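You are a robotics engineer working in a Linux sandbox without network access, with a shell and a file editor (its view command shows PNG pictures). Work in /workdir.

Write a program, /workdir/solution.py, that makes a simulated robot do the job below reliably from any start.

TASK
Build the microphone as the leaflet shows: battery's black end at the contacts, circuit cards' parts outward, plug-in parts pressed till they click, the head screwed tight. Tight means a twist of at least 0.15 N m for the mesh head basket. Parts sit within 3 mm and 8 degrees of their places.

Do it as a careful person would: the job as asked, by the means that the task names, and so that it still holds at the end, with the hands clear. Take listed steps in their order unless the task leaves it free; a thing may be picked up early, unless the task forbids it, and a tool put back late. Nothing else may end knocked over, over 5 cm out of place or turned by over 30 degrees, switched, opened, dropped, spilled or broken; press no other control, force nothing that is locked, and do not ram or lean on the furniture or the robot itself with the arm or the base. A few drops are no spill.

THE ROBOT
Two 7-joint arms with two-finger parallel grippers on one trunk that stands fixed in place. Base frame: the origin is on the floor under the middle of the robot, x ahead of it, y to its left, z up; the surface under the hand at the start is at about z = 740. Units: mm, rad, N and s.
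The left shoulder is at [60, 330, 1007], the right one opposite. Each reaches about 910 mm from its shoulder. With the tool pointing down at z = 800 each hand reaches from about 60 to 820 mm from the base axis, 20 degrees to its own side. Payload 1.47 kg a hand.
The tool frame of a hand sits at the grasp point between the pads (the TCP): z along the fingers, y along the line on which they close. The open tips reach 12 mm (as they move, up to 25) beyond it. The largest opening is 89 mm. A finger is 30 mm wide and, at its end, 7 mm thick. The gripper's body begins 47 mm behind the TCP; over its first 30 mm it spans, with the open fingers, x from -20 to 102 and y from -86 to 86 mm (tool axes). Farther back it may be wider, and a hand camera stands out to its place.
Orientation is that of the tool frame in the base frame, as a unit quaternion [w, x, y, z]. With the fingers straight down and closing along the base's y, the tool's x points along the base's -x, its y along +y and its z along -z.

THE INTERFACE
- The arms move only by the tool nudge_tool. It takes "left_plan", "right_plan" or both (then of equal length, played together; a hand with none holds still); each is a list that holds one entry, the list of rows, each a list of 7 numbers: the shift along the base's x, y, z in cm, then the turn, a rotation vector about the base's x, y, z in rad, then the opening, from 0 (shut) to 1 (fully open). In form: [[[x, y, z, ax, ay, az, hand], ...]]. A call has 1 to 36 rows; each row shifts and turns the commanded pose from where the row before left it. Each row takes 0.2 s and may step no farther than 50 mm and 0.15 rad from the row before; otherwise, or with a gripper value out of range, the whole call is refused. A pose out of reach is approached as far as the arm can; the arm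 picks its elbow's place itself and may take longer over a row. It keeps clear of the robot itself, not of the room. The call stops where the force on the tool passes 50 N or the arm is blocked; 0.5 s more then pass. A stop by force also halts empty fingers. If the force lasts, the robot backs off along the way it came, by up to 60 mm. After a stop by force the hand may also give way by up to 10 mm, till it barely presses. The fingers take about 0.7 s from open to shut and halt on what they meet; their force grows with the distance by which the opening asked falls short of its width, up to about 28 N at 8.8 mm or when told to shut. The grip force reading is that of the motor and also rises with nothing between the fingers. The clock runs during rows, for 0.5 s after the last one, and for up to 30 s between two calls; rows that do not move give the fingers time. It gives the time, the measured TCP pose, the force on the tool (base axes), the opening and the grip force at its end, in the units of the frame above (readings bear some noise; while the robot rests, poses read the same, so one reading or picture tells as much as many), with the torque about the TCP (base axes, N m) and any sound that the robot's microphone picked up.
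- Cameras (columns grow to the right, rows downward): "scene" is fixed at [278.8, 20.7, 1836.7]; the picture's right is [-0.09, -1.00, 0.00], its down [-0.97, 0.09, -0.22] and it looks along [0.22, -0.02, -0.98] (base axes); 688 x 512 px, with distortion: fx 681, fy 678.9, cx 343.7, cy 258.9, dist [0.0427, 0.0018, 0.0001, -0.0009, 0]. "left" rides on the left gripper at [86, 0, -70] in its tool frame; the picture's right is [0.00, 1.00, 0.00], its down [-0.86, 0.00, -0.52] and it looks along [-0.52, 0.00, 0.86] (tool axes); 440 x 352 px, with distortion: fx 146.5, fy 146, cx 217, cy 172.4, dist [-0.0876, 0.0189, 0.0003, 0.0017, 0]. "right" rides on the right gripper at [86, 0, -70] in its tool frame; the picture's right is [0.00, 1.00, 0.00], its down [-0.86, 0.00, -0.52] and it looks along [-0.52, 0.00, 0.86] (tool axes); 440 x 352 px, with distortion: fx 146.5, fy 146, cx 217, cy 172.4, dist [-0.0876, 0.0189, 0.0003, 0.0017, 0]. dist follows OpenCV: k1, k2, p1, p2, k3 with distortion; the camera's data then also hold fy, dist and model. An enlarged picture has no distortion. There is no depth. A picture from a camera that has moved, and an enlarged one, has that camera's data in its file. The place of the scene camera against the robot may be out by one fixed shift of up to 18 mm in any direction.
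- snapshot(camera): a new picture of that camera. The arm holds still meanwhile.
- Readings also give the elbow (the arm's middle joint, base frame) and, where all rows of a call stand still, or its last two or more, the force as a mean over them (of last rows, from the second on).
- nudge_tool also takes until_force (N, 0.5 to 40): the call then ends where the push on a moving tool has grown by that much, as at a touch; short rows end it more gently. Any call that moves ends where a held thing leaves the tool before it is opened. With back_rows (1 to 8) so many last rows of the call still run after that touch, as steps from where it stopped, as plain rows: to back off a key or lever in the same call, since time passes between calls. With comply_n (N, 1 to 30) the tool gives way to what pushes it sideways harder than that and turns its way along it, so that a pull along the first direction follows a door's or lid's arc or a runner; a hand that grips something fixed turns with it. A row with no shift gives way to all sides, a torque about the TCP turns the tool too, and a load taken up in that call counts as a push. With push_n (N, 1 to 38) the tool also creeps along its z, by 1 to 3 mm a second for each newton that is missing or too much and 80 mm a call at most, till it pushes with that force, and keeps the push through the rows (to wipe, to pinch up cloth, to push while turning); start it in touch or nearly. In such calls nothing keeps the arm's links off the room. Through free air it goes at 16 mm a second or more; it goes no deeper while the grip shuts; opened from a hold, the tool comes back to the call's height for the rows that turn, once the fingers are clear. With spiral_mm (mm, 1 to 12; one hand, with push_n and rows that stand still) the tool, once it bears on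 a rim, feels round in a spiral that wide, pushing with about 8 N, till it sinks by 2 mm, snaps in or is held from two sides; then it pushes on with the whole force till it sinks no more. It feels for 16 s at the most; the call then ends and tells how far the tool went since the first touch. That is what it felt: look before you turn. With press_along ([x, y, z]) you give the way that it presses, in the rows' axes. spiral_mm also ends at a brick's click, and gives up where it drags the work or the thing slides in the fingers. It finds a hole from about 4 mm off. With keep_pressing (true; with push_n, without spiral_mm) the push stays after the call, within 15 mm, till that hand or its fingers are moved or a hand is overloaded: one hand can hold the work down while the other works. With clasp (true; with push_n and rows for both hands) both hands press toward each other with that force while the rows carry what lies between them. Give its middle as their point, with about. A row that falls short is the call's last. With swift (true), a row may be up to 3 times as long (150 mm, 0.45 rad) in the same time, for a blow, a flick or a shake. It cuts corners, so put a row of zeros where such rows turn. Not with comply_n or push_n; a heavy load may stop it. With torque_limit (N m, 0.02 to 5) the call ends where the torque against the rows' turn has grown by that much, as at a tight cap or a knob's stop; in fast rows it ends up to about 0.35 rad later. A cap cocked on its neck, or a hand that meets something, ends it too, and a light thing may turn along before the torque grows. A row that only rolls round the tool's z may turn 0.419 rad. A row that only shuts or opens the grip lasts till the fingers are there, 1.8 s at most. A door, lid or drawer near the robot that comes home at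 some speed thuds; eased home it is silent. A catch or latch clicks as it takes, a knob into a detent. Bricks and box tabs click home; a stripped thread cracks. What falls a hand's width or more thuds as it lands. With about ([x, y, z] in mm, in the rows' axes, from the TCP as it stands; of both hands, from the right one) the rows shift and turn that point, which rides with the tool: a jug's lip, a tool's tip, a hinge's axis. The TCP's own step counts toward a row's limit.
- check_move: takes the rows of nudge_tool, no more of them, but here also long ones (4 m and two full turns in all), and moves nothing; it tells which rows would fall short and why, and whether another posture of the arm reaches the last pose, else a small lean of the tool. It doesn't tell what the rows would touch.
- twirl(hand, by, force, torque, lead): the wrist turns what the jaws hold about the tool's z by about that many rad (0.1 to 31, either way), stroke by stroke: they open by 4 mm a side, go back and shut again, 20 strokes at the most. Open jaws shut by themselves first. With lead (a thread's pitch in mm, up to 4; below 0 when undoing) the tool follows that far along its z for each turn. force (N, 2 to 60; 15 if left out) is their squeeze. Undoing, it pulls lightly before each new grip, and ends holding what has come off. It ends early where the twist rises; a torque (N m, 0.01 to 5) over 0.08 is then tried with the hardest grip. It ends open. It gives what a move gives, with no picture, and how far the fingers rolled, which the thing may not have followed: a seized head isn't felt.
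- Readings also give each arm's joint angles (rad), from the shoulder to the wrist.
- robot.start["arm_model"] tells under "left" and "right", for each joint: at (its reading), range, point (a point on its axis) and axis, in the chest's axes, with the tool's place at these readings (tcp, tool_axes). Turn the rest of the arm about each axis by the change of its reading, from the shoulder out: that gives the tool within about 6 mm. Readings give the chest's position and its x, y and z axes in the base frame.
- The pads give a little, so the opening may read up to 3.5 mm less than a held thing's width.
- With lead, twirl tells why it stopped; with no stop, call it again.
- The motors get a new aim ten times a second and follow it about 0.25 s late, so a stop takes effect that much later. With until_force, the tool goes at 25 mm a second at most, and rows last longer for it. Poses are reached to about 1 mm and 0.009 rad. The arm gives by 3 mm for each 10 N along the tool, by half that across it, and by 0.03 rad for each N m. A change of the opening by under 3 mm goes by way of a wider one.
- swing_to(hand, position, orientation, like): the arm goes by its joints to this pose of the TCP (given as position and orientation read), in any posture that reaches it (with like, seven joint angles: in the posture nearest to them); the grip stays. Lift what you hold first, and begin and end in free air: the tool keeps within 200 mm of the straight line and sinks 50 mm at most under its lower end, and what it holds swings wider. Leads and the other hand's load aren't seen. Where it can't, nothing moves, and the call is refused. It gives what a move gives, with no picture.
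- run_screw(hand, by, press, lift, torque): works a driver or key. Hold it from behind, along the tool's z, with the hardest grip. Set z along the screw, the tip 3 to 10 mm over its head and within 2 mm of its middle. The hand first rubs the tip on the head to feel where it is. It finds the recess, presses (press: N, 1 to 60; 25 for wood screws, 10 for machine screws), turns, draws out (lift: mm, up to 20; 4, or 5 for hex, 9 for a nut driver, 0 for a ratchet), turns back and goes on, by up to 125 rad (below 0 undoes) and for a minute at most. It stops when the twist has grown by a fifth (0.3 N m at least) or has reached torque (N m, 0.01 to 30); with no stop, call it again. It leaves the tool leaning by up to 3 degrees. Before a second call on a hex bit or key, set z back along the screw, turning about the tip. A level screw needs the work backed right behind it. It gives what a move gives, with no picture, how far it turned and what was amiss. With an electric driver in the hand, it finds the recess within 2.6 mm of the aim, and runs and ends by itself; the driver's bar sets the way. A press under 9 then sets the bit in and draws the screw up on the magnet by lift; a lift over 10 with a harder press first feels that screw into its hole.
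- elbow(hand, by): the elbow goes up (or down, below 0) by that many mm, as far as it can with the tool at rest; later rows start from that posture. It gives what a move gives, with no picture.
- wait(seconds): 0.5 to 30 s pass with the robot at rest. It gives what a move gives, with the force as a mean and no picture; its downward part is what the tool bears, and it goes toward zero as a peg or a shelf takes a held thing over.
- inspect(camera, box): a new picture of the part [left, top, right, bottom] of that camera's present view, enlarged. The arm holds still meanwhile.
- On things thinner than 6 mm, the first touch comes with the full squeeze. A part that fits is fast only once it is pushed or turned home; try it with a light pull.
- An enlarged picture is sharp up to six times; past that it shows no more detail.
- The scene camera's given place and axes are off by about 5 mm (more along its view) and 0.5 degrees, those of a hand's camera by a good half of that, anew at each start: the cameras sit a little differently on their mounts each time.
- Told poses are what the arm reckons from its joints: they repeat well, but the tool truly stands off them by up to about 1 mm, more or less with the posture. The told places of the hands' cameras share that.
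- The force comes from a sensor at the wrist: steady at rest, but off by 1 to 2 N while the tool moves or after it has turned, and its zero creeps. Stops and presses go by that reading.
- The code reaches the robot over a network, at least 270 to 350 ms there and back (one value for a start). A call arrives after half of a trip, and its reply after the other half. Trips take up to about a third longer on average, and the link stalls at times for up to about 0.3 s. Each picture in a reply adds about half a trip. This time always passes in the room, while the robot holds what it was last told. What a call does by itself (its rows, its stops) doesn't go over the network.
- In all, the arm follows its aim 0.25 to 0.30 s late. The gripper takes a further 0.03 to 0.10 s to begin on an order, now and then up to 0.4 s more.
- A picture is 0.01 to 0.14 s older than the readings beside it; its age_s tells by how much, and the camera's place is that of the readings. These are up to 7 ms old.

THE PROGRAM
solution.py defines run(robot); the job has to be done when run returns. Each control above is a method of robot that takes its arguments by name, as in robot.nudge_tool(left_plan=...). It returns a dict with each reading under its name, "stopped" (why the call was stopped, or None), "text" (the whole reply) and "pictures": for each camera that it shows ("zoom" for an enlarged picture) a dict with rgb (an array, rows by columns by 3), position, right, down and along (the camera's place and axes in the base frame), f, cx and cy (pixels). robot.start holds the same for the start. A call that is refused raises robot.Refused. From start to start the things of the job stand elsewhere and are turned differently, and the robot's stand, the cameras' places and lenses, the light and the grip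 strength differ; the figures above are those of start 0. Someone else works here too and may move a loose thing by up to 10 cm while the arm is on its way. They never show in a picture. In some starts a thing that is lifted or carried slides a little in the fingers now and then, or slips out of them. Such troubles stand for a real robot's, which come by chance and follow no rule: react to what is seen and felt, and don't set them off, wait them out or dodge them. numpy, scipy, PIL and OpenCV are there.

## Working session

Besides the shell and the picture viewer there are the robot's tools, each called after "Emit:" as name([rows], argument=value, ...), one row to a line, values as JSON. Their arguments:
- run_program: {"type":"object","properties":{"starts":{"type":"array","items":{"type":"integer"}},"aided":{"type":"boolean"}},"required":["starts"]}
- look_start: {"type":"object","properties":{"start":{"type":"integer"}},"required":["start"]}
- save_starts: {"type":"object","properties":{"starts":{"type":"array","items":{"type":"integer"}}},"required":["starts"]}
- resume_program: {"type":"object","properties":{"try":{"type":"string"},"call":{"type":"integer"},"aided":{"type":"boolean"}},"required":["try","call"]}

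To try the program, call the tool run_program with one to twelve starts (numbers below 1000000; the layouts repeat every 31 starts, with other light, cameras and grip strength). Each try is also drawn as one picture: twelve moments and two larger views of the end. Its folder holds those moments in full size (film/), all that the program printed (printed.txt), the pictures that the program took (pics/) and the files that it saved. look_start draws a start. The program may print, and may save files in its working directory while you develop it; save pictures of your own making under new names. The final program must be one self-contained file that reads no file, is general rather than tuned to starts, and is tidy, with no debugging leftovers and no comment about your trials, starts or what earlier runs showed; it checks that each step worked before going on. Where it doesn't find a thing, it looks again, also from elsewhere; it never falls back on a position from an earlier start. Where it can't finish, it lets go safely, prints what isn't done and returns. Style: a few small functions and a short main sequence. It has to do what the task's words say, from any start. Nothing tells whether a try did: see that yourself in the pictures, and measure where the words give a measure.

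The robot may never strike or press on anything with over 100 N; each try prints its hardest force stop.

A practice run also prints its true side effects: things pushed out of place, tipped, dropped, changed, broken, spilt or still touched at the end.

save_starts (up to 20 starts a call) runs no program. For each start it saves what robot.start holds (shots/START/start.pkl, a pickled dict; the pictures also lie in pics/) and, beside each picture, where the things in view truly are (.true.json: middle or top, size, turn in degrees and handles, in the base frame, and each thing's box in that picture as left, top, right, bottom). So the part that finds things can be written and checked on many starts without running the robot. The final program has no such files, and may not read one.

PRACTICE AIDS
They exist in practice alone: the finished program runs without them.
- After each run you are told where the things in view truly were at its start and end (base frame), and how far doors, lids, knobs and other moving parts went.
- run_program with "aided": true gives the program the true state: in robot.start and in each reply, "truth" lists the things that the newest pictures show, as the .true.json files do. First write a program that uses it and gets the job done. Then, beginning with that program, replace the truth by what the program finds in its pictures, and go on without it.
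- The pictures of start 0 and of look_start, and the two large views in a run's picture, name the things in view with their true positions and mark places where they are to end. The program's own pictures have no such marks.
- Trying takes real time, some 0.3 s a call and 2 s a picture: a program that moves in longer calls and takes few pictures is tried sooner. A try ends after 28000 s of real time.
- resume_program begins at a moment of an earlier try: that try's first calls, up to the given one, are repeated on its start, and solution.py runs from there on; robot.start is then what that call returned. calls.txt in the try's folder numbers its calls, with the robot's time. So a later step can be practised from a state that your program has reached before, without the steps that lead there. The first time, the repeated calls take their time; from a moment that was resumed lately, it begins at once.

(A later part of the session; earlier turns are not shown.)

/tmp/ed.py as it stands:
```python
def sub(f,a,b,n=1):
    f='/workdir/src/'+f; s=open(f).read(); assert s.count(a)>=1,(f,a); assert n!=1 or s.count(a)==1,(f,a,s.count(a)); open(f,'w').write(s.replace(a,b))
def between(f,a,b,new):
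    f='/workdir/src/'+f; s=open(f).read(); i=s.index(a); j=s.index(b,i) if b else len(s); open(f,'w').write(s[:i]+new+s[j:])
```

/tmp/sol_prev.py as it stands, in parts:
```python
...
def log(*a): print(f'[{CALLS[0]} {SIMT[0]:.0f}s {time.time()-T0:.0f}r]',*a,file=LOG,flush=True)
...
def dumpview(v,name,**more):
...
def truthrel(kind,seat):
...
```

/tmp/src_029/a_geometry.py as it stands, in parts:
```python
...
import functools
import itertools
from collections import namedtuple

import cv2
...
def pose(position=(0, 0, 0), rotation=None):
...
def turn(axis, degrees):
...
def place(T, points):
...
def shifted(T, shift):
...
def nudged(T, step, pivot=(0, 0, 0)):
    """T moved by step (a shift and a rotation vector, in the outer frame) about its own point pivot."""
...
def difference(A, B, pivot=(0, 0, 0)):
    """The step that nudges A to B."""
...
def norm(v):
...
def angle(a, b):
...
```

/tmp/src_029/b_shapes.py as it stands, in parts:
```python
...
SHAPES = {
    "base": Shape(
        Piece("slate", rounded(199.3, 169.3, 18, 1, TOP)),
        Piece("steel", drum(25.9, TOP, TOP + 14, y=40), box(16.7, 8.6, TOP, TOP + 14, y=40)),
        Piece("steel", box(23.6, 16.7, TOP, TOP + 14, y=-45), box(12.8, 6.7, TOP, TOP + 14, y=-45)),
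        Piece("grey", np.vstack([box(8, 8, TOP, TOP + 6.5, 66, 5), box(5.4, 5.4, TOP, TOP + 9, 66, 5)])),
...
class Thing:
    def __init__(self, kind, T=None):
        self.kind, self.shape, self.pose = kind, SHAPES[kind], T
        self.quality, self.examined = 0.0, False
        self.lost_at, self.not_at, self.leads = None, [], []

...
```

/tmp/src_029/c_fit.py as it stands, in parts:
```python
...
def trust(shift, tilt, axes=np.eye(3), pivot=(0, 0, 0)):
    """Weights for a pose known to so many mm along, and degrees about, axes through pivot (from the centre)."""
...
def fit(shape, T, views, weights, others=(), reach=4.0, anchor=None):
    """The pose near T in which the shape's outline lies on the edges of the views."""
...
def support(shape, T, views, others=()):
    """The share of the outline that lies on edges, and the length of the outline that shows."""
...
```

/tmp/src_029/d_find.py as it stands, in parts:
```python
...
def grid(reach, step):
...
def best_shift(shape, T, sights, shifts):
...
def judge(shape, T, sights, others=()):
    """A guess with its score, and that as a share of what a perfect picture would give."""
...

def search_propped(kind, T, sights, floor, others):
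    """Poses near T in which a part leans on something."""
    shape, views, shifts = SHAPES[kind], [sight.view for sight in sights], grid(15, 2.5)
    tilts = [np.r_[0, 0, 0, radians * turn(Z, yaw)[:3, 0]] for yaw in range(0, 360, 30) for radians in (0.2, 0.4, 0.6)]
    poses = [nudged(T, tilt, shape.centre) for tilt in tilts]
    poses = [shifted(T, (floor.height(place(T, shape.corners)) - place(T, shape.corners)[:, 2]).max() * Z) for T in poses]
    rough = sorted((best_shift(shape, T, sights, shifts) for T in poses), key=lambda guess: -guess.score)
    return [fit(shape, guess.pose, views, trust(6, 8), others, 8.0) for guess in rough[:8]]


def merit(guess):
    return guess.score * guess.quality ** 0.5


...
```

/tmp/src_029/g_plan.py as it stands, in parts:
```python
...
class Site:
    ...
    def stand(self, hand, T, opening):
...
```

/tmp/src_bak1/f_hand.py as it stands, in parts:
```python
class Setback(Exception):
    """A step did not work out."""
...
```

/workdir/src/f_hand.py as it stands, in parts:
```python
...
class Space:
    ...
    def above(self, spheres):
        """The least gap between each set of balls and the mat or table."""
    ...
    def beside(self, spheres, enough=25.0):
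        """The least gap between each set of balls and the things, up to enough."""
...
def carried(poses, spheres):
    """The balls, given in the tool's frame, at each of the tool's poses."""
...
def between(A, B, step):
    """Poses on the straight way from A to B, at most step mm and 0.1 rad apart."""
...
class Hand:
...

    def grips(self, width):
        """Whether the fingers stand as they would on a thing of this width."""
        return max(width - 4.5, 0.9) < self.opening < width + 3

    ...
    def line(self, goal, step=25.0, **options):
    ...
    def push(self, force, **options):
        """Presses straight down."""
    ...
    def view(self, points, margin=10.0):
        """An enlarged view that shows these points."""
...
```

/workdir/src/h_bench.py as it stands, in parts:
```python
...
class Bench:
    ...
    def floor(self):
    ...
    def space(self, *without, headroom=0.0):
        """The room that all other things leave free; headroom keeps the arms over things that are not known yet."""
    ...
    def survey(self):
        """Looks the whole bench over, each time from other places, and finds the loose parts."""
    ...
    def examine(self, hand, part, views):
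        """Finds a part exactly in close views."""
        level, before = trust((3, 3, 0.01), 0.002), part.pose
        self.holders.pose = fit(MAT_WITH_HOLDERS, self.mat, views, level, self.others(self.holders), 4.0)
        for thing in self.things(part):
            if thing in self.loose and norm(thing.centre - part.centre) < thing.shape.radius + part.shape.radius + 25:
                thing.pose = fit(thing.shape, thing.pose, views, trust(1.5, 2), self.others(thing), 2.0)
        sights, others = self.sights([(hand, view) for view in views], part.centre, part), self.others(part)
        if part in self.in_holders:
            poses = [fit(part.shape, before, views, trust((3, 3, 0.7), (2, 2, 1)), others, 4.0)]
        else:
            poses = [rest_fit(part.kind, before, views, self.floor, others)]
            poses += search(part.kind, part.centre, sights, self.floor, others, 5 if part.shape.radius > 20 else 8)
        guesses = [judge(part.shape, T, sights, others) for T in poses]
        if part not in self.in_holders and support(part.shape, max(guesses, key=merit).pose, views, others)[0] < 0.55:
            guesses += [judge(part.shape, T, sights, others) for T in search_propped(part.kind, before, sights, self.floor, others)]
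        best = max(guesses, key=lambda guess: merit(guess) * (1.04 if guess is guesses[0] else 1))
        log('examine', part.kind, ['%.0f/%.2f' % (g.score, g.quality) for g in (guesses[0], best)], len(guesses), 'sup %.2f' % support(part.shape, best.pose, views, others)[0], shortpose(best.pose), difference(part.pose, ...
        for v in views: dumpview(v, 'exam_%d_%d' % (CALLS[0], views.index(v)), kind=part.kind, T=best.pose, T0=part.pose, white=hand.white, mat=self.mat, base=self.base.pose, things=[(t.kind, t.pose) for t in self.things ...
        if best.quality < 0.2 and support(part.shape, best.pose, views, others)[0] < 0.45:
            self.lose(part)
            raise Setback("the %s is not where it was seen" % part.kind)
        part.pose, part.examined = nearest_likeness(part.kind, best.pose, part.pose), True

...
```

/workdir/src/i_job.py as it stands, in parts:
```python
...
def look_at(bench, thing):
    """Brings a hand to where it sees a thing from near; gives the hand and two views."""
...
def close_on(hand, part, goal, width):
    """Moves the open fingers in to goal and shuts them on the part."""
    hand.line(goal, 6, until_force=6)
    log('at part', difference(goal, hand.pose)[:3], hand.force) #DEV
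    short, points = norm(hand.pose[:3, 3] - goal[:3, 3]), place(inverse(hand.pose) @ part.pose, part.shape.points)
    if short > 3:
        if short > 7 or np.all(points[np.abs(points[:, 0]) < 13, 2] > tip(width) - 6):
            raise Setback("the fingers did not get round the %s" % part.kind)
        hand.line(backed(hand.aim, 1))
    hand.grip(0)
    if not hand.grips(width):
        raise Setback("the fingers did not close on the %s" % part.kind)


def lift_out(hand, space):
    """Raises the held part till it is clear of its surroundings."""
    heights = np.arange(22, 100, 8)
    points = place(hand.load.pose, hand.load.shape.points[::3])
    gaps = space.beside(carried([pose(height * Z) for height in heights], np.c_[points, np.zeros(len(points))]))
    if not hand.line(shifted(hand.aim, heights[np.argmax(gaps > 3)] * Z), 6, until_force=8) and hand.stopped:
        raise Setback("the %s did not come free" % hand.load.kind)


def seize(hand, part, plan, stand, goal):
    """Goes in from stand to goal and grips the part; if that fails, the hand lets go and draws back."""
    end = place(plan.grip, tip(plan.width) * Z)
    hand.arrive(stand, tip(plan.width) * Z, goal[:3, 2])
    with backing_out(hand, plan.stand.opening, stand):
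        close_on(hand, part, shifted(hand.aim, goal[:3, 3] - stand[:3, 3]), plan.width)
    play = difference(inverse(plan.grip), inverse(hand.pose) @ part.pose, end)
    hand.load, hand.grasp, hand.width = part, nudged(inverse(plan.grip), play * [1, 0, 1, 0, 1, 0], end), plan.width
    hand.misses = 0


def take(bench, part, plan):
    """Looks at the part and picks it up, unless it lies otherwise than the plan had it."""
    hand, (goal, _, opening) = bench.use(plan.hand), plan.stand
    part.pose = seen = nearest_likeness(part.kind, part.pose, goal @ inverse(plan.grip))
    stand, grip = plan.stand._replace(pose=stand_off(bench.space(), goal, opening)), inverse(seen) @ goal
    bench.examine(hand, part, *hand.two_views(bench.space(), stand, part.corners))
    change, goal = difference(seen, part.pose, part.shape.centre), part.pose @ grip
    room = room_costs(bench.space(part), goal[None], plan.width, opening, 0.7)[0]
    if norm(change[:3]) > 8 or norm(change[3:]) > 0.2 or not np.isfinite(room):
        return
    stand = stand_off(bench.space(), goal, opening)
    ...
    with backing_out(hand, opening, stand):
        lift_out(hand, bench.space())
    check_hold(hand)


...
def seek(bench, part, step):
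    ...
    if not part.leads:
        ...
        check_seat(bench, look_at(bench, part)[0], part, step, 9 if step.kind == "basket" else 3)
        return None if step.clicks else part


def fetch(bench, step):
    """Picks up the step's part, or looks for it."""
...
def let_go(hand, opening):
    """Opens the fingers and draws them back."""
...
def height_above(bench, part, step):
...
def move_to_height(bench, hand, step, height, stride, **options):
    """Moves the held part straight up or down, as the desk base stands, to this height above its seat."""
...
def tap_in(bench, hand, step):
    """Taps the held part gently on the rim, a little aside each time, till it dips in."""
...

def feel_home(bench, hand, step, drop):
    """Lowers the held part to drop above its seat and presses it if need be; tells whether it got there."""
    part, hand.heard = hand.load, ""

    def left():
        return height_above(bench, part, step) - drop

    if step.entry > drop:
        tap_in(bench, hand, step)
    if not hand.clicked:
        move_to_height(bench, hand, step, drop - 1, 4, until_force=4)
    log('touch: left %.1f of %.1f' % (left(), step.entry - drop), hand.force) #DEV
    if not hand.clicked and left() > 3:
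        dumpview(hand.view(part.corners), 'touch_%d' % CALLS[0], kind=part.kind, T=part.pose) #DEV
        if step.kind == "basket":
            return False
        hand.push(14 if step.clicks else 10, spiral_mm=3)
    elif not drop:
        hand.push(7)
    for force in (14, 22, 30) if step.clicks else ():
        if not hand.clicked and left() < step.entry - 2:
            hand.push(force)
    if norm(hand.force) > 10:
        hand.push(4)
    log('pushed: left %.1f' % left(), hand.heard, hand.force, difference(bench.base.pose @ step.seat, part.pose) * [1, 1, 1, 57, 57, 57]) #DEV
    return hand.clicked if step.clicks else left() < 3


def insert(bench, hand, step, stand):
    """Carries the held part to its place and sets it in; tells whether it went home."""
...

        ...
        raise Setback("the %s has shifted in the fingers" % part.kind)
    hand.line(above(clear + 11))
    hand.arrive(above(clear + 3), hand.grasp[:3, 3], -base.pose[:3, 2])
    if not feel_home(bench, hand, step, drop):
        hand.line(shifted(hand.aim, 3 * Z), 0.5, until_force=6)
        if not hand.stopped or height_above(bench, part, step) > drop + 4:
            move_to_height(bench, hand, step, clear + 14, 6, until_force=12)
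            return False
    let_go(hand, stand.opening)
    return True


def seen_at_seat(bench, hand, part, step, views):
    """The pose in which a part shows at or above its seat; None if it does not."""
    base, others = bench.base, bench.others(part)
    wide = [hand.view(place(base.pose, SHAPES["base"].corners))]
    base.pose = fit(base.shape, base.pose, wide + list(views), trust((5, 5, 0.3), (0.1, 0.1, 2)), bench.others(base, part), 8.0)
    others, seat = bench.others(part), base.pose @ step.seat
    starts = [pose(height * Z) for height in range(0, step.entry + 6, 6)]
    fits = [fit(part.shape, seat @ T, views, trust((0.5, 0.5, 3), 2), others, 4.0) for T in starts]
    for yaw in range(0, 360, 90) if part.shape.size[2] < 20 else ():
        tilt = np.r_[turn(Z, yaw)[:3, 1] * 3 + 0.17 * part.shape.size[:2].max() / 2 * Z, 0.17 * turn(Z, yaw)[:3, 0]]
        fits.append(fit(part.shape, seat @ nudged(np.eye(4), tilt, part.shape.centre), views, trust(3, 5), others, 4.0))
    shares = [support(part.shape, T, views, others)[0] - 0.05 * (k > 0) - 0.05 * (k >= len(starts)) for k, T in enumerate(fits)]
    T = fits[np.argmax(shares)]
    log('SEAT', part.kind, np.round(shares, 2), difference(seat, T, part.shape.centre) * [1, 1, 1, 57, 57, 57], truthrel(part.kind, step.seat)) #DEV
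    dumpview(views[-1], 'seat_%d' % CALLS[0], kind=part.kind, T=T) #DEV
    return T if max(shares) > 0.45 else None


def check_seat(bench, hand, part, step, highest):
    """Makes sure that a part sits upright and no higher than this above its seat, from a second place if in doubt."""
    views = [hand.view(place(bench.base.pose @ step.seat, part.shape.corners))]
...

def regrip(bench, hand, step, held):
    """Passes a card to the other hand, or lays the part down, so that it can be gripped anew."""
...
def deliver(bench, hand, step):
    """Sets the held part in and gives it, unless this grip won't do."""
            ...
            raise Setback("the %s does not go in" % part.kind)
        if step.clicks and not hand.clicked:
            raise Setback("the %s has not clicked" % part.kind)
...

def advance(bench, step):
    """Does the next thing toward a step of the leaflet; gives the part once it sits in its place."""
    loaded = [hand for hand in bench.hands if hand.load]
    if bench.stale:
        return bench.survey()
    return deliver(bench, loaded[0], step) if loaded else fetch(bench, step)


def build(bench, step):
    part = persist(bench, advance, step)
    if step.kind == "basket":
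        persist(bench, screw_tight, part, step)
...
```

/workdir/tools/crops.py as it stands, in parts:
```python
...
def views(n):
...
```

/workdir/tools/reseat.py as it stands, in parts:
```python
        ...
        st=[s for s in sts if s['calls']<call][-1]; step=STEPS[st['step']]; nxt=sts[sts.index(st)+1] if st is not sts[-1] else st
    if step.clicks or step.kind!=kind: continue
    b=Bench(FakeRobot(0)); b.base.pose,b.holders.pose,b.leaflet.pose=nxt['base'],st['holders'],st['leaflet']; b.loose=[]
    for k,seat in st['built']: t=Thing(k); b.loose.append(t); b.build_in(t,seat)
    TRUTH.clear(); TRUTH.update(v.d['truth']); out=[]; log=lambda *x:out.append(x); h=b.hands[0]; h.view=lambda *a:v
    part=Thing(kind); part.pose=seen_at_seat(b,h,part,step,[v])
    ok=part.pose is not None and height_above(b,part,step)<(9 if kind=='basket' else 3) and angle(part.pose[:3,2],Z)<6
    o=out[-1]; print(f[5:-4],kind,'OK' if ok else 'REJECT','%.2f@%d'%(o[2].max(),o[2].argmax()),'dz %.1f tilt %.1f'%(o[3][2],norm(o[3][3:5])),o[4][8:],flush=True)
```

```bash
cd /workdir; cat > /tmp/e2.py <<'EOF'
exec(open('/tmp/ed.py').read())
sub('a_geometry.py','import itertools\n','import itertools\nimport re\n')
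sub('f_hand.py','def grips(self, width)','def spans(self, width)')
sub('i_job.py','hand.grips(width)','hand.spans(width)')
between('i_job.py','def lift_out','def seize','''def draw_up(hand, height, force):
    """Raises the held part, slowly at first; tells whether it came free with less than this force."""
    start = hand.aim
    for rise, stride in ((3, 0.6), (height, 6)):
        hand.line(shifted(start, rise * Z), stride, until_force=force)
        if hand.stopped:
            return False
    return True


def lift_out(bench, hand):
    """Raises the held part till it is clear of its surroundings."""
    part, heights = hand.load, np.arange(22, 100, 8)
    points = place(part.pose, part.shape.points[::3])
    gaps = bench.space().beside(carried([pose(height * Z) for height in heights], np.c_[points, np.zeros(len(points))]))
    if not draw_up(hand, heights[np.argmax(gaps > 3)], 8):
        part.lost_at, part.pose = part.centre, None
        raise Setback("the %s did not come free" % part.kind)


''')
sub('i_job.py','lift_out(hand, bench.space())','lift_out(bench, hand)')
between('i_job.py','def feel_home','def insert','''def feel_home(bench, hand, step, drop):
    """Lowers the held part to drop above its seat and presses it if need be; tells whether it got there."""
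    part = hand.load

    def left():
        return height_above(bench, part, step) - drop

    if step.entry > drop:
        tap_in(bench, hand, step)
    if not bench.clicked:
        move_to_height(bench, hand, step, drop - 1 if drop else -7, 4, until_force=4)
    log('touch: left %.1f of %.1f' % (left(), step.entry - drop), hand.force) #DEV
    if not bench.clicked and (left() < -5 or left() > 3 and step.kind == "basket"):
        return False
    if not bench.clicked and left() > 3:
        dumpview(hand.view(part.corners), 'touch_%d' % CALLS[0], kind=part.kind, T=part.pose) #DEV
        hand.push(14 if step.clicks else 10, spiral_mm=3)
    elif not drop:
        hand.push(7)
    for force in (14, 22, 30) if step.clicks else ():
        if not bench.clicked and -6 < left() < step.entry - 2:
            hand.push(force)
    if norm(hand.force) > 10:
        hand.push(4)
    log('pushed: left %.1f' % left(), bench.sounds, hand.force, difference(bench.base.pose @ step.seat, part.pose) * [1, 1, 1, 57, 57, 57]) #DEV
    return bench.clicked if step.clicks else left() < 3


''')
sub('i_job.py','''    hand.line(above(clear + 11))
''','''    hand.line(above(clear + 11), until_force=8)
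''')
between('i_job.py','    if not feel_home(bench, hand, step, drop):','def seen_at_seat','''    if not feel_home(bench, hand, step, drop):
        height = height_above(bench, part, step)
        if draw_up(hand, clear + 14 - height, 7 if height < drop + 4 else 12):
            return False
    let_go(hand, stand.opening)
    return True


''')
sub('i_job.py','if step.clicks and not hand.clicked:','if step.clicks and not bench.clicked:')
between('i_job.py','def advance','def build(','''def advance(bench, step):
    """Does the next thing toward a step of the leaflet; gives the part once it sits in its place."""
    loaded = [hand for hand in bench.hands if hand.load]
    if step.clicks and bench.clicked:
        return confirm_click(bench, loaded, step)
    if bench.stale:
        return bench.survey()
    return deliver(bench, loaded[0], step) if loaded else fetch(bench, step)


''')
sub('i_job.py','''def regrip(''','''def confirm_click(bench, loaded, step):
    """Leaves alone a part that snapped in before it was pressed, and gives it once it is seen in its place."""
    part = next(part for part in bench.loose if part.kind == step.kind)
    part.pose = bench.base.pose @ step.seat
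    for hand in loaded:
        let_go(hand, hand.width + 8)
    hand = look_at(bench, part)[0]
    try:
        check_seat(bench, hand, part, step, 3)
    except Setback:
        bench.sounds.clear()
        raise
    return part


def regrip(''')
EOF
python3 /tmp/e2.py; grep -h "touch: left" runs/028*/log.txt runs/027*/log.txt | awk '{print $6,$8}' | sort -k2,2n -k1,1n | awk '{a[$2]=a[$2]" "$1} END{for(k in a) print k":"a[k]}' | cut -c1-330
```

```text
44.0: -2.4 -1.5 -1.5 -1.4 -1.3 -1.2 -1.1 -0.8 -0.7 -0.7 -0.7 -0.6 -0.4 -0.4 -0.3 -0.3 0.0 0.1 8.7 43.4
6.0: -1.3 -1.0 -1.0 -0.9 -0.8 -0.4 2.4 5.5 6.0 6.6 6.8 6.9 7.2
32.0: -1.8
13.0: -1.1 -0.8 -0.8 -0.6 -0.4 -0.4 -0.4 0.3 0.3
7.0: -1.1 -0.3 -0.1 -0.1 -0.0 0.2 0.2 0.6 1.0 1.1 1.4 1.6 1.7 1.7 1.8 1.9 2.0 2.1 2.4 3.0 5.5 5.7 6.7 6.9
76.0: -1.3 -0.5 -0.5 -0.4 -0.1 0.0 0.0 0.2 0.2 1.9
14.0: -0.0 0.5 0.5 0.6 0.6 1.0 1.1 1.1 1.1 1.3 1.3 14.7
0.0: -1.5 -1.3 -1.2 -1.2 -0.9 -0.2 0.4 0.5 2.0
12.0: -0.3 -0.2 0.0 0.1 0.1 0.1 0.1 0.2 0.3 0.4 0.4 0.4 0.5 0.5 0.6 0.7 0.7 0.8 0.8 0.8 0.9 1.0 1.0 1.3 1.3 1.4 1.4 1.6 1.7 1.8 2.0 2.1 6.5 8.7 8.9 10.2 10.8 11.3 11.6 12.7
8.0: 0.2 0.5 0.9 0.9 0.9 1.3 1.3 1.6 1.6 1.8 2.0 2.0 2.2 2.3 2.4 5.8 6.9 6.9 9.4 9.8
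```

```bash
cd /workdir; cat > /tmp/e3.py <<'EOF'
exec(open('/tmp/ed.py').read())
between('i_job.py','''    if not bench.clicked:
        move_to_height(bench, hand, step, drop - 1 if''','''    if not bench.clicked and left() > 3:
        dumpview''','''    free = not bench.clicked and move_to_height(bench, hand, step, drop - 1, 4, until_force=4)
    log('touch: left %.1f of %.1f' % (left(), step.entry - drop), hand.force) #DEV
    if free and not drop and move_to_height(bench, hand, step, -6, 1, until_force=3):
        return bench.clicked
    if left() > 3 and step.kind == "basket":
        return False
''')
between('i_job.py','def confirm_click','def regrip(','''def leave_snapped(bench, loaded, step):
    """Lets go of a part that snapped in before it was pressed; it is then sought at its seat."""
    part = next(part for part in bench.loose if part.kind == step.kind)
    for hand in loaded:
        let_go(hand, hand.width + 8)
    part.fast, part.pose, part.lost_at = True, None, place(bench.base.pose, step.seat[:3, 3])
    bench.sounds.clear()


''')
sub('i_job.py','return confirm_click(bench, loaded, step)','return leave_snapped(bench, loaded, step)')
sub('i_job.py','''    if not draw_up(hand, heights[np.argmax(gaps > 3)], 8):
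        part.lost_at''','''    part.fast = not draw_up(hand, heights[np.argmax(gaps > 3)], 8)
    if part.fast:
        part.lost_at''')
sub('i_job.py','        return None if step.clicks else part\n','        return part if part.fast or not step.clicks else None\n')
sub('b_shapes.py','self.quality, self.examined = 0.0, False','self.quality, self.examined, self.fast = 0.0, False, False')
between('d_find.py','def search_propped','def merit','''def leanings(shape, T):
    """The pose T tilted in all directions."""
    tilts = [np.r_[0, 0, 0, radians * turn(Z, yaw)[:3, 0]] for yaw in range(0, 360, 30) for radians in (0.2, 0.4, 0.6)]
    return [nudged(T, tilt, shape.centre) for tilt in tilts]


def fit_likeliest(shape, poses, sights, others):
    """Fits those of these rough poses that the sights bear out best, each shifted to where it suits them."""
    rough = sorted((best_shift(shape, T, sights, grid(15, 2.5)) for T in poses), key=lambda guess: -guess.score)
    return [fit(shape, guess.pose, [sight.view for sight in sights], trust(6, 8), others, 8.0) for guess in rough[:8]]


def search_propped(shape, T, sights, floor, others):
    """Poses near T in which a part leans on something."""
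    poses = [shifted(T, (floor.height(place(T, shape.corners)) - place(T, shape.corners)[:, 2]).max() * Z)
             for T in leanings(shape, T)]
    return fit_likeliest(shape, poses, sights, others)


''')
sub('h_bench.py','search_propped(part.kind, before, sights, self.floor, others)]','search_propped(part.shape, before, sights, self.floor, others)]')
between('i_job.py','def seen_at_seat','def check_seat','''def seen_at_seat(bench, hand, part, step, views):
    """The pose in which a part shows in its seat or on top of it; None if it does not."""
    base, shape, heights = bench.base, part.shape, range(0, step.entry + 6, 6)
    wide = [hand.view(place(base.pose, SHAPES["base"].corners))]
    base.pose = fit(base.shape, base.pose, wide + list(views), trust((5, 5, 0.3), (0.1, 0.1, 2)), bench.others(base, part), 8.0)
    others, seat = bench.others(part), base.pose @ step.seat
    fits = [fit(shape, shifted(seat, height * Z), views, trust((0.5, 0.5, 3), 2), others, 4.0) for height in heights]
    shares = [support(shape, T, views, others)[0] - 0.05 * (k > 0) for k, T in enumerate(fits)]
    if max(shares) < 0.45 or shape.size[2] < 20:
        sights = bench.sights([(hand, view) for view in views], place(seat, shape.centre), part)
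        poses = [shifted(T, (height + 3) * Z) for T in leanings(shape, seat) for height in heights[:1] + heights[-2:]]
        fits += [T for T in fit_likeliest(shape, poses, sights, others) if judge(shape, T, sights, others).quality > 0.2]
        shares += [support(shape, T, views, others)[0] - 0.1 for T in fits[len(shares):]]
    T = fits[np.argmax(shares)]
    log('SEAT', part.kind, np.round(shares, 2), difference(seat, T, part.shape.centre) * [1, 1, 1, 57, 57, 57], truthrel(part.kind, step.seat)) #DEV
    dumpview(views[-1], 'seat_%d' % CALLS[0], kind=part.kind, T=T) #DEV
    return T if max(shares) > 0.45 else None


''')
sub('i_job.py','heights = bench.base, part.shape, range(0, step.entry + 6, 6)','heights = bench.base, part.shape, list(range(0, step.entry + 6, 6))')
EOF
python3 /tmp/e3.py; export OMP_NUM_THREADS=1 OPENBLAS_NUM_THREADS=1; nproc; sed -i 's/if step.clicks or step.kind!=kind: continue/if step.kind!=kind: continue/; s/h.view=lambda \*a:v/h.view=lambda *a:v; h.white=st["hands"][int(v.tool[1,3]<-100)]["white"]; t0=time.time()/; s/o\[4\]\[8:\],flush/o[4][8:],"%.0fs"%(time.time()-t0),flush/' tools/reseat.py; timeout 500 python3 tools/reseat.py 'runs/029_start8' 2>&1 | head -32
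```

```text
1
029_start8/seat_1036 deck REJECT 0.73@3 dz 7.9 tilt 20.2  [-6.   2.   7.6] yaw -0 tilt 20 foot 129 2s
029_start8/seat_1043 deck REJECT 0.60@3 dz 8.3 tilt 20.1  [-6.   2.   7.6] yaw -0 tilt 20 foot 129 2s
029_start8/seat_1089 deck REJECT 0.38@0 dz -1.5 tilt 1.6  [-6.   2.   7.6] yaw -0 tilt 20 foot 129 2s
029_start8/seat_1095 deck REJECT 0.61@3 dz 8.1 tilt 20.0  [-6.   2.   7.6] yaw -0 tilt 20 foot 129 2s
029_start8/seat_1147 deck REJECT 0.32@0 dz 0.9 tilt 0.9  [-6.   2.   7.6] yaw -0 tilt 20 foot 129 2s
029_start8/seat_1152 deck REJECT 0.81@3 dz 7.3 tilt 20.3  [-6.   2.   7.6] yaw -0 tilt 20 foot 129 2s
029_start8/seat_1190 deck REJECT 0.65@3 dz 8.6 tilt 20.5  [-6.   2.   7.6] yaw -0 tilt 20 foot 129 2s
029_start8/seat_1195 deck REJECT 0.75@5 dz 8.1 tilt 20.3  [-6.   2.   7.6] yaw -0 tilt 20 foot 129 2s
029_start8/seat_1240 deck REJECT 0.59@3 dz 7.9 tilt 20.1  [-6.   2.   7.6] yaw -0 tilt 20 foot 129 1s
029_start8/seat_1245 deck REJECT 0.73@6 dz 7.9 tilt 20.1  [-6.   2.   7.6] yaw -0 tilt 20 foot 129 2s
029_start8/seat_1306 deck REJECT 0.73@3 dz 7.1 tilt 20.2  [-6.   2.   7.6] yaw -0 tilt 20 foot 129 2s
029_start8/seat_1311 deck REJECT 0.77@3 dz 7.4 tilt 20.4  [-6.   2.   7.6] yaw -0 tilt 20 foot 129 2s
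029_start8/seat_1357 deck REJECT 0.78@6 dz 8.2 tilt 20.1  [-6.   2.   7.6] yaw -0 tilt 20 foot 129 2s
029_start8/seat_1364 deck REJECT 0.76@3 dz 6.8 tilt 19.3  [-6.   2.   7.6] yaw -0 tilt 20 foot 129 2s
029_start8/seat_1402 deck REJECT 0.76@3 dz 7.8 tilt 19.5  [-6.   2.   7.6] yaw -0 tilt 20 foot 129 2s
029_start8/seat_1408 deck REJECT 0.75@3 dz 7.6 tilt 20.3  [-6.   2.   7.6] yaw -0 tilt 20 foot 129 2s
029_start8/seat_1453 deck REJECT 0.73@7 dz 8.1 tilt 19.5  [-6.   2.   7.6] yaw -0 tilt 20 foot 129 2s
029_start8/seat_1461 deck REJECT 0.70@4 dz 8.8 tilt 19.7  [-6.   2.   7.6] yaw -0 tilt 20 foot 129 2s
029_start8/seat_157 battery OK 0.71@0 dz 0.4 tilt 0.1  [0.5  0.45 1.55] yaw -1 tilt 0 foot 25 1s
029_start8/seat_191 rubber ring REJECT 0.76@4 dz 11.5 tilt 28.7  [ 8.  -4.  10.5] yaw -4 tilt 29 foot 21 1s
029_start8/seat_196 rubber ring REJECT 0.79@8 dz 11.7 tilt 28.4  [ 8.  -4.  10.5] yaw -4 tilt 29 foot 21 1s
029_start8/seat_265 rubber ring OK 0.85@0 dz 1.6 tilt 0.3  [ 0.  -0.   1.5] yaw -3 tilt 0 foot 25 1s
029_start8/seat_582 card OK 0.78@0 dz -0.7 tilt 0.6  [-1.02 -0.    0.7 ] yaw -0 tilt 0 foot 65 0s
029_start8/seat_610 card OK 0.78@0 dz -0.8 tilt 0.7  [0.02 1.   0.7 ] yaw 1 tilt 0 foot 65 1s
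029_start8/seat_646 tube OK 0.80@0 dz -0.5 tilt 0.1  [ 0.  -0.   0.8] yaw 39 tilt 0 foot 59 1s
029_start8/seat_675 deck REJECT 0.69@4 dz 8.3 tilt 20.3  [-6.   2.   7.6] yaw -0 tilt 20 foot 129 2s
029_start8/seat_682 deck REJECT 0.67@5 dz 7.8 tilt 20.4  [-6.   2.   7.6] yaw -0 tilt 20 foot 129 2s
029_start8/seat_733 deck REJECT 0.70@3 dz 7.7 tilt 19.6  [-6.   2.   7.6] yaw -0 tilt 20 foot 129 2s
029_start8/seat_740 deck REJECT 0.73@3 dz 7.6 tilt 19.7  [-6.   2.   7.6] yaw -0 tilt 20 foot 129 2s
029_start8/seat_778 deck REJECT 0.73@3 dz 7.3 tilt 21.0  [-6.   2.   7.6] yaw -0 tilt 20 foot 129 2s
029_start8/seat_785 deck REJECT 0.71@3 dz 7.7 tilt 20.8  [-6.   2.   7.6] yaw -0 tilt 20 foot 129 2s
029_start8/seat_831 deck REJECT 0.66@3 dz 8.1 tilt 20.8  [-6.   2.   7.6] yaw -0 tilt 20 foot 129 2s
```

```bash
cd /workdir; cat > /tmp/e4.py <<'EOF'
exec(open('/tmp/ed.py').read())
between('i_job.py','def check_seat','def leave_snapped','''def check_seat(bench, hand, part, step, highest):
    """Makes sure that a part sits upright and no higher than this above its seat, from a second place if in doubt."""
    def sits():
        return part.pose is not None and height_above(bench, part, step) < highest and angle(part.pose[:3, 2], Z) < 6

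    seat = bench.base.pose @ step.seat
    part.pose = first = seen_at_seat(bench, hand, part, step, [hand.view(place(seat, part.shape.corners))])
    if not sits():
        part.pose = seat if first is None else first
        hand, views = look_at(bench, part)
        second = seen_at_seat(bench, hand, part, step, views)
        part.pose = first if second is None else second
    if not sits():
        raise Setback("the %s does not sit in its place" % part.kind)


''')
EOF
python3 /tmp/e4.py; export OMP_NUM_THREADS=1 OPENBLAS_NUM_THREADS=1; timeout 560 python3 tools/reseat.py 'runs/029_start[67]' 'runs/029_start1*' 'runs/028*' > /tmp/rs.txt 2>&1; grep -c OK /tmp/rs.txt; grep -v OK /tmp/rs.txt | sed -E 's/ +/ /g' | cut -c1-130 | head -70; grep OK /tmp/rs.txt | grep -v "@0"
```

```text
86
028_start12/seat_429 tube REJECT 0.72@12 dz 72.8 tilt 4.7 [ 0. -0. 0.8] yaw -21 tilt 180 foot 59 1s
028_start9/seat_449 tube REJECT 0.87@13 dz 79.8 tilt 0.5 [1. 0. 0.8] yaw -21 tilt 0 foot 59 1s
029_start16/seat_117 battery REJECT 0.69@5 dz 9.2 tilt 19.3 [-0.65 1. 6.55] yaw -0 tilt 32 foot 25 1s
029_start16/seat_122 battery REJECT 0.67@7 dz 6.4 tilt 36.3 [-0.65 1. 6.55] yaw -0 tilt 32 foot 25 1s
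029_start16/seat_1221 basket REJECT 0.20@0 dz -0.0 tilt 1.6 [-179. 221. -124.35] yaw 32 tilt 0 foot 17 2s
029_start16/seat_1226 basket REJECT 0.21@0 dz -2.9 tilt 0.4 [-179. 221. -124.35] yaw 32 tilt 0 foot 17 2s
029_start16/seat_346 card REJECT 0.55@10 dz 60.1 tilt 0.8 [ 88.98 59. -90.3 ] yaw -5 tilt 90 foot 1 0s
029_start16/seat_353 card REJECT 0.20@3 dz 16.7 tilt 2.2 [ 88.98 59. -90.3 ] yaw -5 tilt 90 foot 1 1s
029_start18/seat_1008 saddle REJECT 0.32@0 dz -0.7 tilt 0.3 [ -58. 7. -117.45] yaw -37 tilt 90 foot 25 1s
029_start18/seat_1013 saddle REJECT 0.28@0 dz -1.1 tilt 0.5 [ -58. 7. -117.45] yaw -37 tilt 90 foot 25 1s
029_start18/seat_1148 capsule REJECT 0.48@2 dz 9.0 tilt 2.3 [-3. 1. 8.02] yaw 0 tilt 0 foot 162 0s
029_start18/seat_1153 capsule REJECT 0.61@1 dz 10.2 tilt 1.0 [-3. 1. 8.02] yaw 0 tilt 0 foot 162 0s
029_start18/seat_1432 pop filter REJECT 0.20@0 dz -1.4 tilt 1.5 [ 5. -3. -71.92] yaw -22 tilt 71 foot -21 1s
029_start18/seat_1437 pop filter REJECT 0.09@0 dz -2.1 tilt 1.0 [ 5. -3. -71.92] yaw -22 tilt 71 foot -21 2s
029_start18/seat_150 rubber ring REJECT 0.76@4 dz 9.2 tilt 19.1 [0. 2. 9.5] yaw -42 tilt 20 foot 23 1s
029_start18/seat_155 rubber ring REJECT 0.77@4 dz 10.3 tilt 19.3 [0. 2. 9.5] yaw -42 tilt 20 foot 23 1s
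029_start18/seat_1667 pop filter REJECT 0.14@0 dz -0.2 tilt 0.6 [-106.01 -13.79 -117.92] yaw 22 tilt 91 foot -1 1s
029_start18/seat_1674 pop filter REJECT 0.05@0 dz -2.2 tilt 1.4 [-106.01 -13.79 -117.92] yaw 22 tilt 91 foot -1 1s
029_start18/seat_1723 pop filter REJECT 0.00@0 dz 0.0 tilt 0.0 [-106.01 -13.79 -117.92] yaw 22 tilt 91 foot -1 1s
029_start18/seat_1728 pop filter REJECT 0.40@2 dz 11.4 tilt 1.4 [-106.01 -13.79 -117.92] yaw 22 tilt 91 foot -1 1s
029_start18/seat_378 gain knob REJECT 0.06@2 dz 13.4 tilt 0.2 [ 3. 58. 12.15] yaw 12 tilt 0 foot 39 1s
029_start18/seat_383 gain knob REJECT 0.12@1 dz 10.0 tilt 0.4 [ 3. 58. 12.15] yaw 12 tilt 0 foot 39 1s
029_start18/seat_730 card REJECT 0.25@0 dz -0.2 tilt 1.0 [ -1.02 145. -90.3 ] yaw -15 tilt 90 foot 1 1s
029_start18/seat_737 card REJECT 0.38@11 dz 67.1 tilt 0.2 [ -1.02 145. -90.3 ] yaw -15 tilt 90 foot 1 1s
029_start6/seat_451 card REJECT 0.19@7 dz 48.1 tilt 1.0 [142.96 235.07 -63.3 ] yaw -25 tilt 0 foot 1 1s
029_start6/seat_458 card REJECT 0.16@0 dz -1.2 tilt 0.7 [142.96 235.07 -63.3 ] yaw -25 tilt 0 foot 1 1s
029_start6/seat_553 card REJECT 0.21@2 dz 8.6 tilt 1.6 [ 6.85 -13.57 0.7 ] yaw -1 tilt 1 foot 65 1s
029_start6/seat_558 card REJECT 0.08@0 dz 0.3 tilt 0.2 [ 6.85 -13.57 0.7 ] yaw -1 tilt 1 foot 65 1s
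029_start7/seat_1317 pop filter REJECT 0.13@0 dz -1.5 tilt 1.5 [-118.3 131.89 -104.93] yaw -39 tilt 98 foot -2 2s
029_start7/seat_1323 pop filter REJECT 0.10@0 dz 11.2 tilt 3.4 [-118.3 131.89 -104.93] yaw -39 tilt 98 foot -2 2s
029_start7/seat_1380 pop filter REJECT 0.30@0 dz 4.0 tilt 2.2 [-118.3 131.89 -104.93] yaw -39 tilt 98 foot -2 1s
029_start7/seat_1385 pop filter REJECT 0.25@0 dz 2.6 tilt 1.1 [-118.3 131.89 -104.93] yaw -39 tilt 98 foot -2 1s
029_start7/seat_1434 pop filter REJECT 0.29@0 dz 0.2 tilt 2.2 [-118.3 131.89 -104.93] yaw -39 tilt 98 foot -2 2s
029_start7/seat_1439 pop filter REJECT 0.21@0 dz 1.2 tilt 2.6 [-118.3 131.89 -104.93] yaw -39 tilt 98 foot -2 1s
029_start7/seat_1495 pop filter REJECT 0.23@0 dz 1.4 tilt 1.7 [-118.3 131.89 -104.93] yaw -39 tilt 98 foot -2 2s
029_start7/seat_1500 pop filter REJECT 0.28@0 dz 0.5 tilt 2.4 [-118.3 131.89 -104.93] yaw -39 tilt 98 foot -2 1s
029_start7/seat_1559 pop filter REJECT 0.27@0 dz 1.4 tilt 1.5 [-118.3 131.89 -104.93] yaw -39 tilt 98 foot -2 1s
029_start7/seat_1566 pop filter REJECT 0.14@0 dz 3.6 tilt 2.8 [-118.3 131.89 -104.93] yaw -39 tilt 98 foot -2 1s
029_start7/seat_1623 pop filter REJECT 0.15@0 dz 0.1 tilt 1.5 [-118.3 131.89 -104.93] yaw -39 tilt 98 foot -2 1s
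029_start7/seat_1630 pop filter REJECT 0.11@0 dz 0.4 tilt 3.5 [-118.3 131.89 -104.93] yaw -39 tilt 98 foot -2 1s
029_start7/seat_1681 pop filter REJECT 0.23@1 dz 8.7 tilt 3.5 [-118.3 131.89 -104.93] yaw -39 tilt 98 foot -2 2s
029_start7/seat_1688 pop filter REJECT 0.12@0 dz 0.7 tilt 2.5 [-118.3 131.89 -104.93] yaw -39 tilt 98 foot -2 1s
029_start7/seat_290 gain knob REJECT 0.77@8 dz 3.4 tilt 7.8 [-0.61 -0.1 2.15] yaw -6 tilt 0 foot 29 1s
028_start14/seat_570 basket OK 0.58@1 dz 5.7 tilt 0.3  [ 0.1  -0.21  5.65] yaw 44 tilt 0 foot 148 0s
028_start3/seat_173 rubber ring OK 0.77@4 dz 1.8 tilt 0.3  [0.41 0.32 1.5 ] yaw 33 tilt 0 foot 25 1s
028_start3/seat_617 basket OK 0.78@2 dz 7.5 tilt 1.0  [0.41 0.32 5.65] yaw 34 tilt 0 foot 148 1s
028_start4/seat_144 rubber ring OK 0.78@4 dz 1.7 tilt 0.6  [ 1.  -0.   1.5] yaw 26 tilt 0 foot 25 1s
028_start9/seat_181 rubber ring OK 0.78@4 dz 2.0 tilt 0.3  [-0.7  -0.01  1.5 ] yaw -10 tilt 0 foot 25 1s
029_start15/seat_148 rubber ring OK 0.79@4 dz 1.8 tilt 0.4  [-0.02  0.4   1.5 ] yaw 27 tilt 0 foot 25 1s
029_start16/seat_183 rubber ring OK 0.76@4 dz 2.1 tilt 0.3  [0.  0.  1.5] yaw -26 tilt 0 foot 25 1s
029_start16/seat_685 brass ring OK 0.76@4 dz 1.7 tilt 1.1  [ 0.   -1.    1.05] yaw 2 tilt 0 foot 135 1s
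029_start6/seat_153 rubber ring OK 0.76@6 dz 1.6 tilt 0.8  [-0.1  -0.25  1.5 ] yaw 2 tilt 0 foot 25 1s
029_start7/seat_1145 basket OK 0.61@2 dz 6.7 tilt 0.4  [ 0.27 -0.46  5.65] yaw 39 tilt 0 foot 148 0s
029_start7/seat_210 rubber ring OK 0.78@4 dz 1.9 tilt 0.5  [ 0.25 -0.1   1.5 ] yaw 44 tilt 0 foot 25 1s
```

```bash
cd /workdir; cat > /tmp/e5.py <<'EOF'
exec(open('/tmp/ed.py').read())
between('i_job.py','def seen_at_seat','def check_seat','''def seen_at_seat(bench, hand, part, step, views):
    """The pose in which a part shows in its seat or on top of it; None if it does not."""
    base, shape, heights = bench.base, part.shape, list(range(0, step.entry + 6, 6))
    wide = [hand.view(place(base.pose, SHAPES["base"].corners))]
    base.pose = fit(base.shape, base.pose, wide + list(views), trust((5, 5, 0.3), (0.1, 0.1, 2)), bench.others(base, part), 8.0)
    others, seat = bench.others(part), base.pose @ step.seat
    fits = [fit(shape, shifted(seat, height * Z), views, trust((0.5, 0.5, 3), 2), others, 4.0) for height in heights]
    doubts = [0.05 * (height > 0) for height in heights]
    if support(shape, fits[0], views, others)[0] < 0.45 or shape.size[2] < 20:
        sights = bench.sights([(hand, view) for view in views], place(seat, shape.centre), part)
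        poses = [shifted(T, (height + 3) * Z) for T in leanings(shape, seat) for height in heights[:1] + heights[-2:]]
        fits += [T for T in fit_likeliest(shape, poses, sights, others) if judge(shape, T, sights, others).quality > 0.2]
        doubts += [0.1] * (len(fits) - len(heights))
    shares, lengths = np.array([support(shape, T, views, others) for T in fits]).T
    shares = shares * np.minimum(1, 1.3 * lengths / (lengths[0] + 1)) - doubts
    T = fits[np.argmax(shares)]
    log('SEAT', part.kind, np.round(shares, 2), difference(seat, T, part.shape.centre) * [1, 1, 1, 57, 57, 57], truthrel(part.kind, step.seat)) #DEV
    dumpview(views[-1], 'seat_%d' % CALLS[0], kind=part.kind, T=T) #DEV
    return T if max(shares) > 0.45 else None


''')
EOF
python3 /tmp/e5.py; export OMP_NUM_THREADS=1 OPENBLAS_NUM_THREADS=1; timeout 560 python3 tools/reseat.py 'runs/029_start[67]' 'runs/029_start1*' 'runs/028*' 'runs/027*' > /tmp/rs.txt 2>&1; grep -c OK /tmp/rs.txt; grep -v "OK\|pop filter" /tmp/rs.txt | sed -E 's/ +/ /g' | cut -c1-130 | head -40; grep OK /tmp/rs.txt | awk '{print $(NF-17)}' >/dev/null; grep OK /tmp/rs.txt | grep -o "[a-z ]* OK 0\.[0-5][0-9]" | sort | uniq -c
```

```text
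152
027_start11/seat_299 card REJECT 0.24@9 dz 60.3 tilt 1.9 [-13.98 0. 0.7 ] yaw -1 tilt 0 foot 65 1s
027_start13/seat_138 battery REJECT 0.70@3 dz 4.7 tilt 9.5 [-0.08 -2.64 2.55] yaw 1 tilt 9 foot 23 1s
027_start13/seat_144 battery REJECT 0.74@0 dz 6.8 tilt 1.3 [-0.08 -2.64 2.55] yaw 1 tilt 9 foot 23 1s
027_start13/seat_223 battery REJECT 0.63@3 dz 6.9 tilt 10.4 [ 0.92 -3.64 3.55] yaw 0 tilt 10 foot 23 1s
027_start13/seat_229 battery REJECT 0.70@9 dz 1.1 tilt 12.5 [ 0.92 -3.64 3.55] yaw 0 tilt 10 foot 23 1s
027_start13/seat_971 basket REJECT 0.47@0 dz 4.3 tilt 7.1 [ 3.91 -0.05 0.65] yaw -13 tilt 1 foot 142 0s
027_start17/seat_385 card REJECT 0.43@11 dz 65.5 tilt 0.5 [ -1.09 -14.8 0.7 ] yaw -2 tilt 1 foot 65 1s
027_start4/seat_119 battery REJECT 0.67@6 dz 3.5 tilt 1.1 [1.35 1. 1.55] yaw -0 tilt 0 foot 25 1s
027_start5/seat_165 battery REJECT 0.66@4 dz 6.0 tilt 9.9 [ 0.39 -2.68 4.55] yaw -1 tilt 9 foot 25 1s
027_start5/seat_171 battery REJECT 0.75@0 dz 4.3 tilt 2.2 [ 0.39 -2.68 4.55] yaw -1 tilt 9 foot 25 1s
027_start5/seat_292 battery cover REJECT 0.59@0 dz 3.1 tilt 3.5 [-0.58 0.66 1.35] yaw 0 tilt 0 foot 25 0s
028_start12/seat_429 tube REJECT 0.72@12 dz 72.8 tilt 4.7 [ 0. -0. 0.8] yaw -21 tilt 180 foot 59 1s
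029_start16/seat_117 battery REJECT 0.69@5 dz 9.2 tilt 19.3 [-0.65 1. 6.55] yaw -0 tilt 32 foot 25 1s
029_start16/seat_122 battery REJECT 0.67@7 dz 6.4 tilt 36.3 [-0.65 1. 6.55] yaw -0 tilt 32 foot 25 1s
029_start16/seat_1221 basket REJECT 0.20@0 dz -0.0 tilt 1.6 [-179. 221. -124.35] yaw 32 tilt 0 foot 17 1s
029_start16/seat_1226 basket REJECT 0.21@0 dz -2.9 tilt 0.4 [-179. 221. -124.35] yaw 32 tilt 0 foot 17 1s
029_start16/seat_346 card REJECT 0.41@11 dz 65.3 tilt 0.9 [ 88.98 59. -90.3 ] yaw -5 tilt 90 foot 1 1s
029_start16/seat_353 card REJECT 0.20@3 dz 16.7 tilt 2.2 [ 88.98 59. -90.3 ] yaw -5 tilt 90 foot 1 1s
029_start18/seat_1008 saddle REJECT 0.32@0 dz -0.7 tilt 0.3 [ -58. 7. -117.45] yaw -37 tilt 90 foot 25 1s
029_start18/seat_1013 saddle REJECT 0.28@0 dz -1.1 tilt 0.5 [ -58. 7. -117.45] yaw -37 tilt 90 foot 25 1s
029_start18/seat_1148 capsule REJECT 0.67@7 dz 9.4 tilt 10.9 [-3. 1. 8.02] yaw 0 tilt 0 foot 162 1s
029_start18/seat_1153 capsule REJECT 0.62@7 dz 10.1 tilt 33.2 [-3. 1. 8.02] yaw 0 tilt 0 foot 162 1s
029_start18/seat_150 rubber ring REJECT 0.76@4 dz 9.2 tilt 19.1 [0. 2. 9.5] yaw -42 tilt 20 foot 23 1s
029_start18/seat_155 rubber ring REJECT 0.77@4 dz 10.3 tilt 19.3 [0. 2. 9.5] yaw -42 tilt 20 foot 23 1s
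029_start18/seat_378 gain knob REJECT 0.06@2 dz 13.4 tilt 0.2 [ 3. 58. 12.15] yaw 12 tilt 0 foot 39 1s
029_start18/seat_383 gain knob REJECT 0.12@1 dz 10.0 tilt 0.4 [ 3. 58. 12.15] yaw 12 tilt 0 foot 39 1s
029_start18/seat_730 card REJECT 0.25@0 dz -0.2 tilt 1.0 [ -1.02 145. -90.3 ] yaw -15 tilt 90 foot 1 1s
029_start18/seat_737 card REJECT 0.30@8 dz 49.1 tilt 0.2 [ -1.02 145. -90.3 ] yaw -15 tilt 90 foot 1 1s
029_start6/seat_451 card REJECT 0.19@8 dz 48.1 tilt 1.0 [142.96 235.07 -63.3 ] yaw -25 tilt 0 foot 1 1s
029_start6/seat_458 card REJECT 0.16@0 dz -1.2 tilt 0.7 [142.96 235.07 -63.3 ] yaw -25 tilt 0 foot 1 1s
029_start6/seat_553 card REJECT 0.21@2 dz 8.6 tilt 1.6 [ 6.85 -13.57 0.7 ] yaw -1 tilt 1 foot 65 1s
029_start6/seat_558 card REJECT 0.08@0 dz 0.3 tilt 0.2 [ 6.85 -13.57 0.7 ] yaw -1 tilt 1 foot 65 1s
029_start7/seat_290 gain knob REJECT 0.77@8 dz 3.4 tilt 7.8 [-0.61 -0.1 2.15] yaw -6 tilt 0 foot 29 1s
      1  basket OK 0.50
      1  basket OK 0.56
      1  basket OK 0.58
      1  card OK 0.54
      1  pop filter OK 0.58
      1  tube OK 0.53
      1  tube OK 0.57
```

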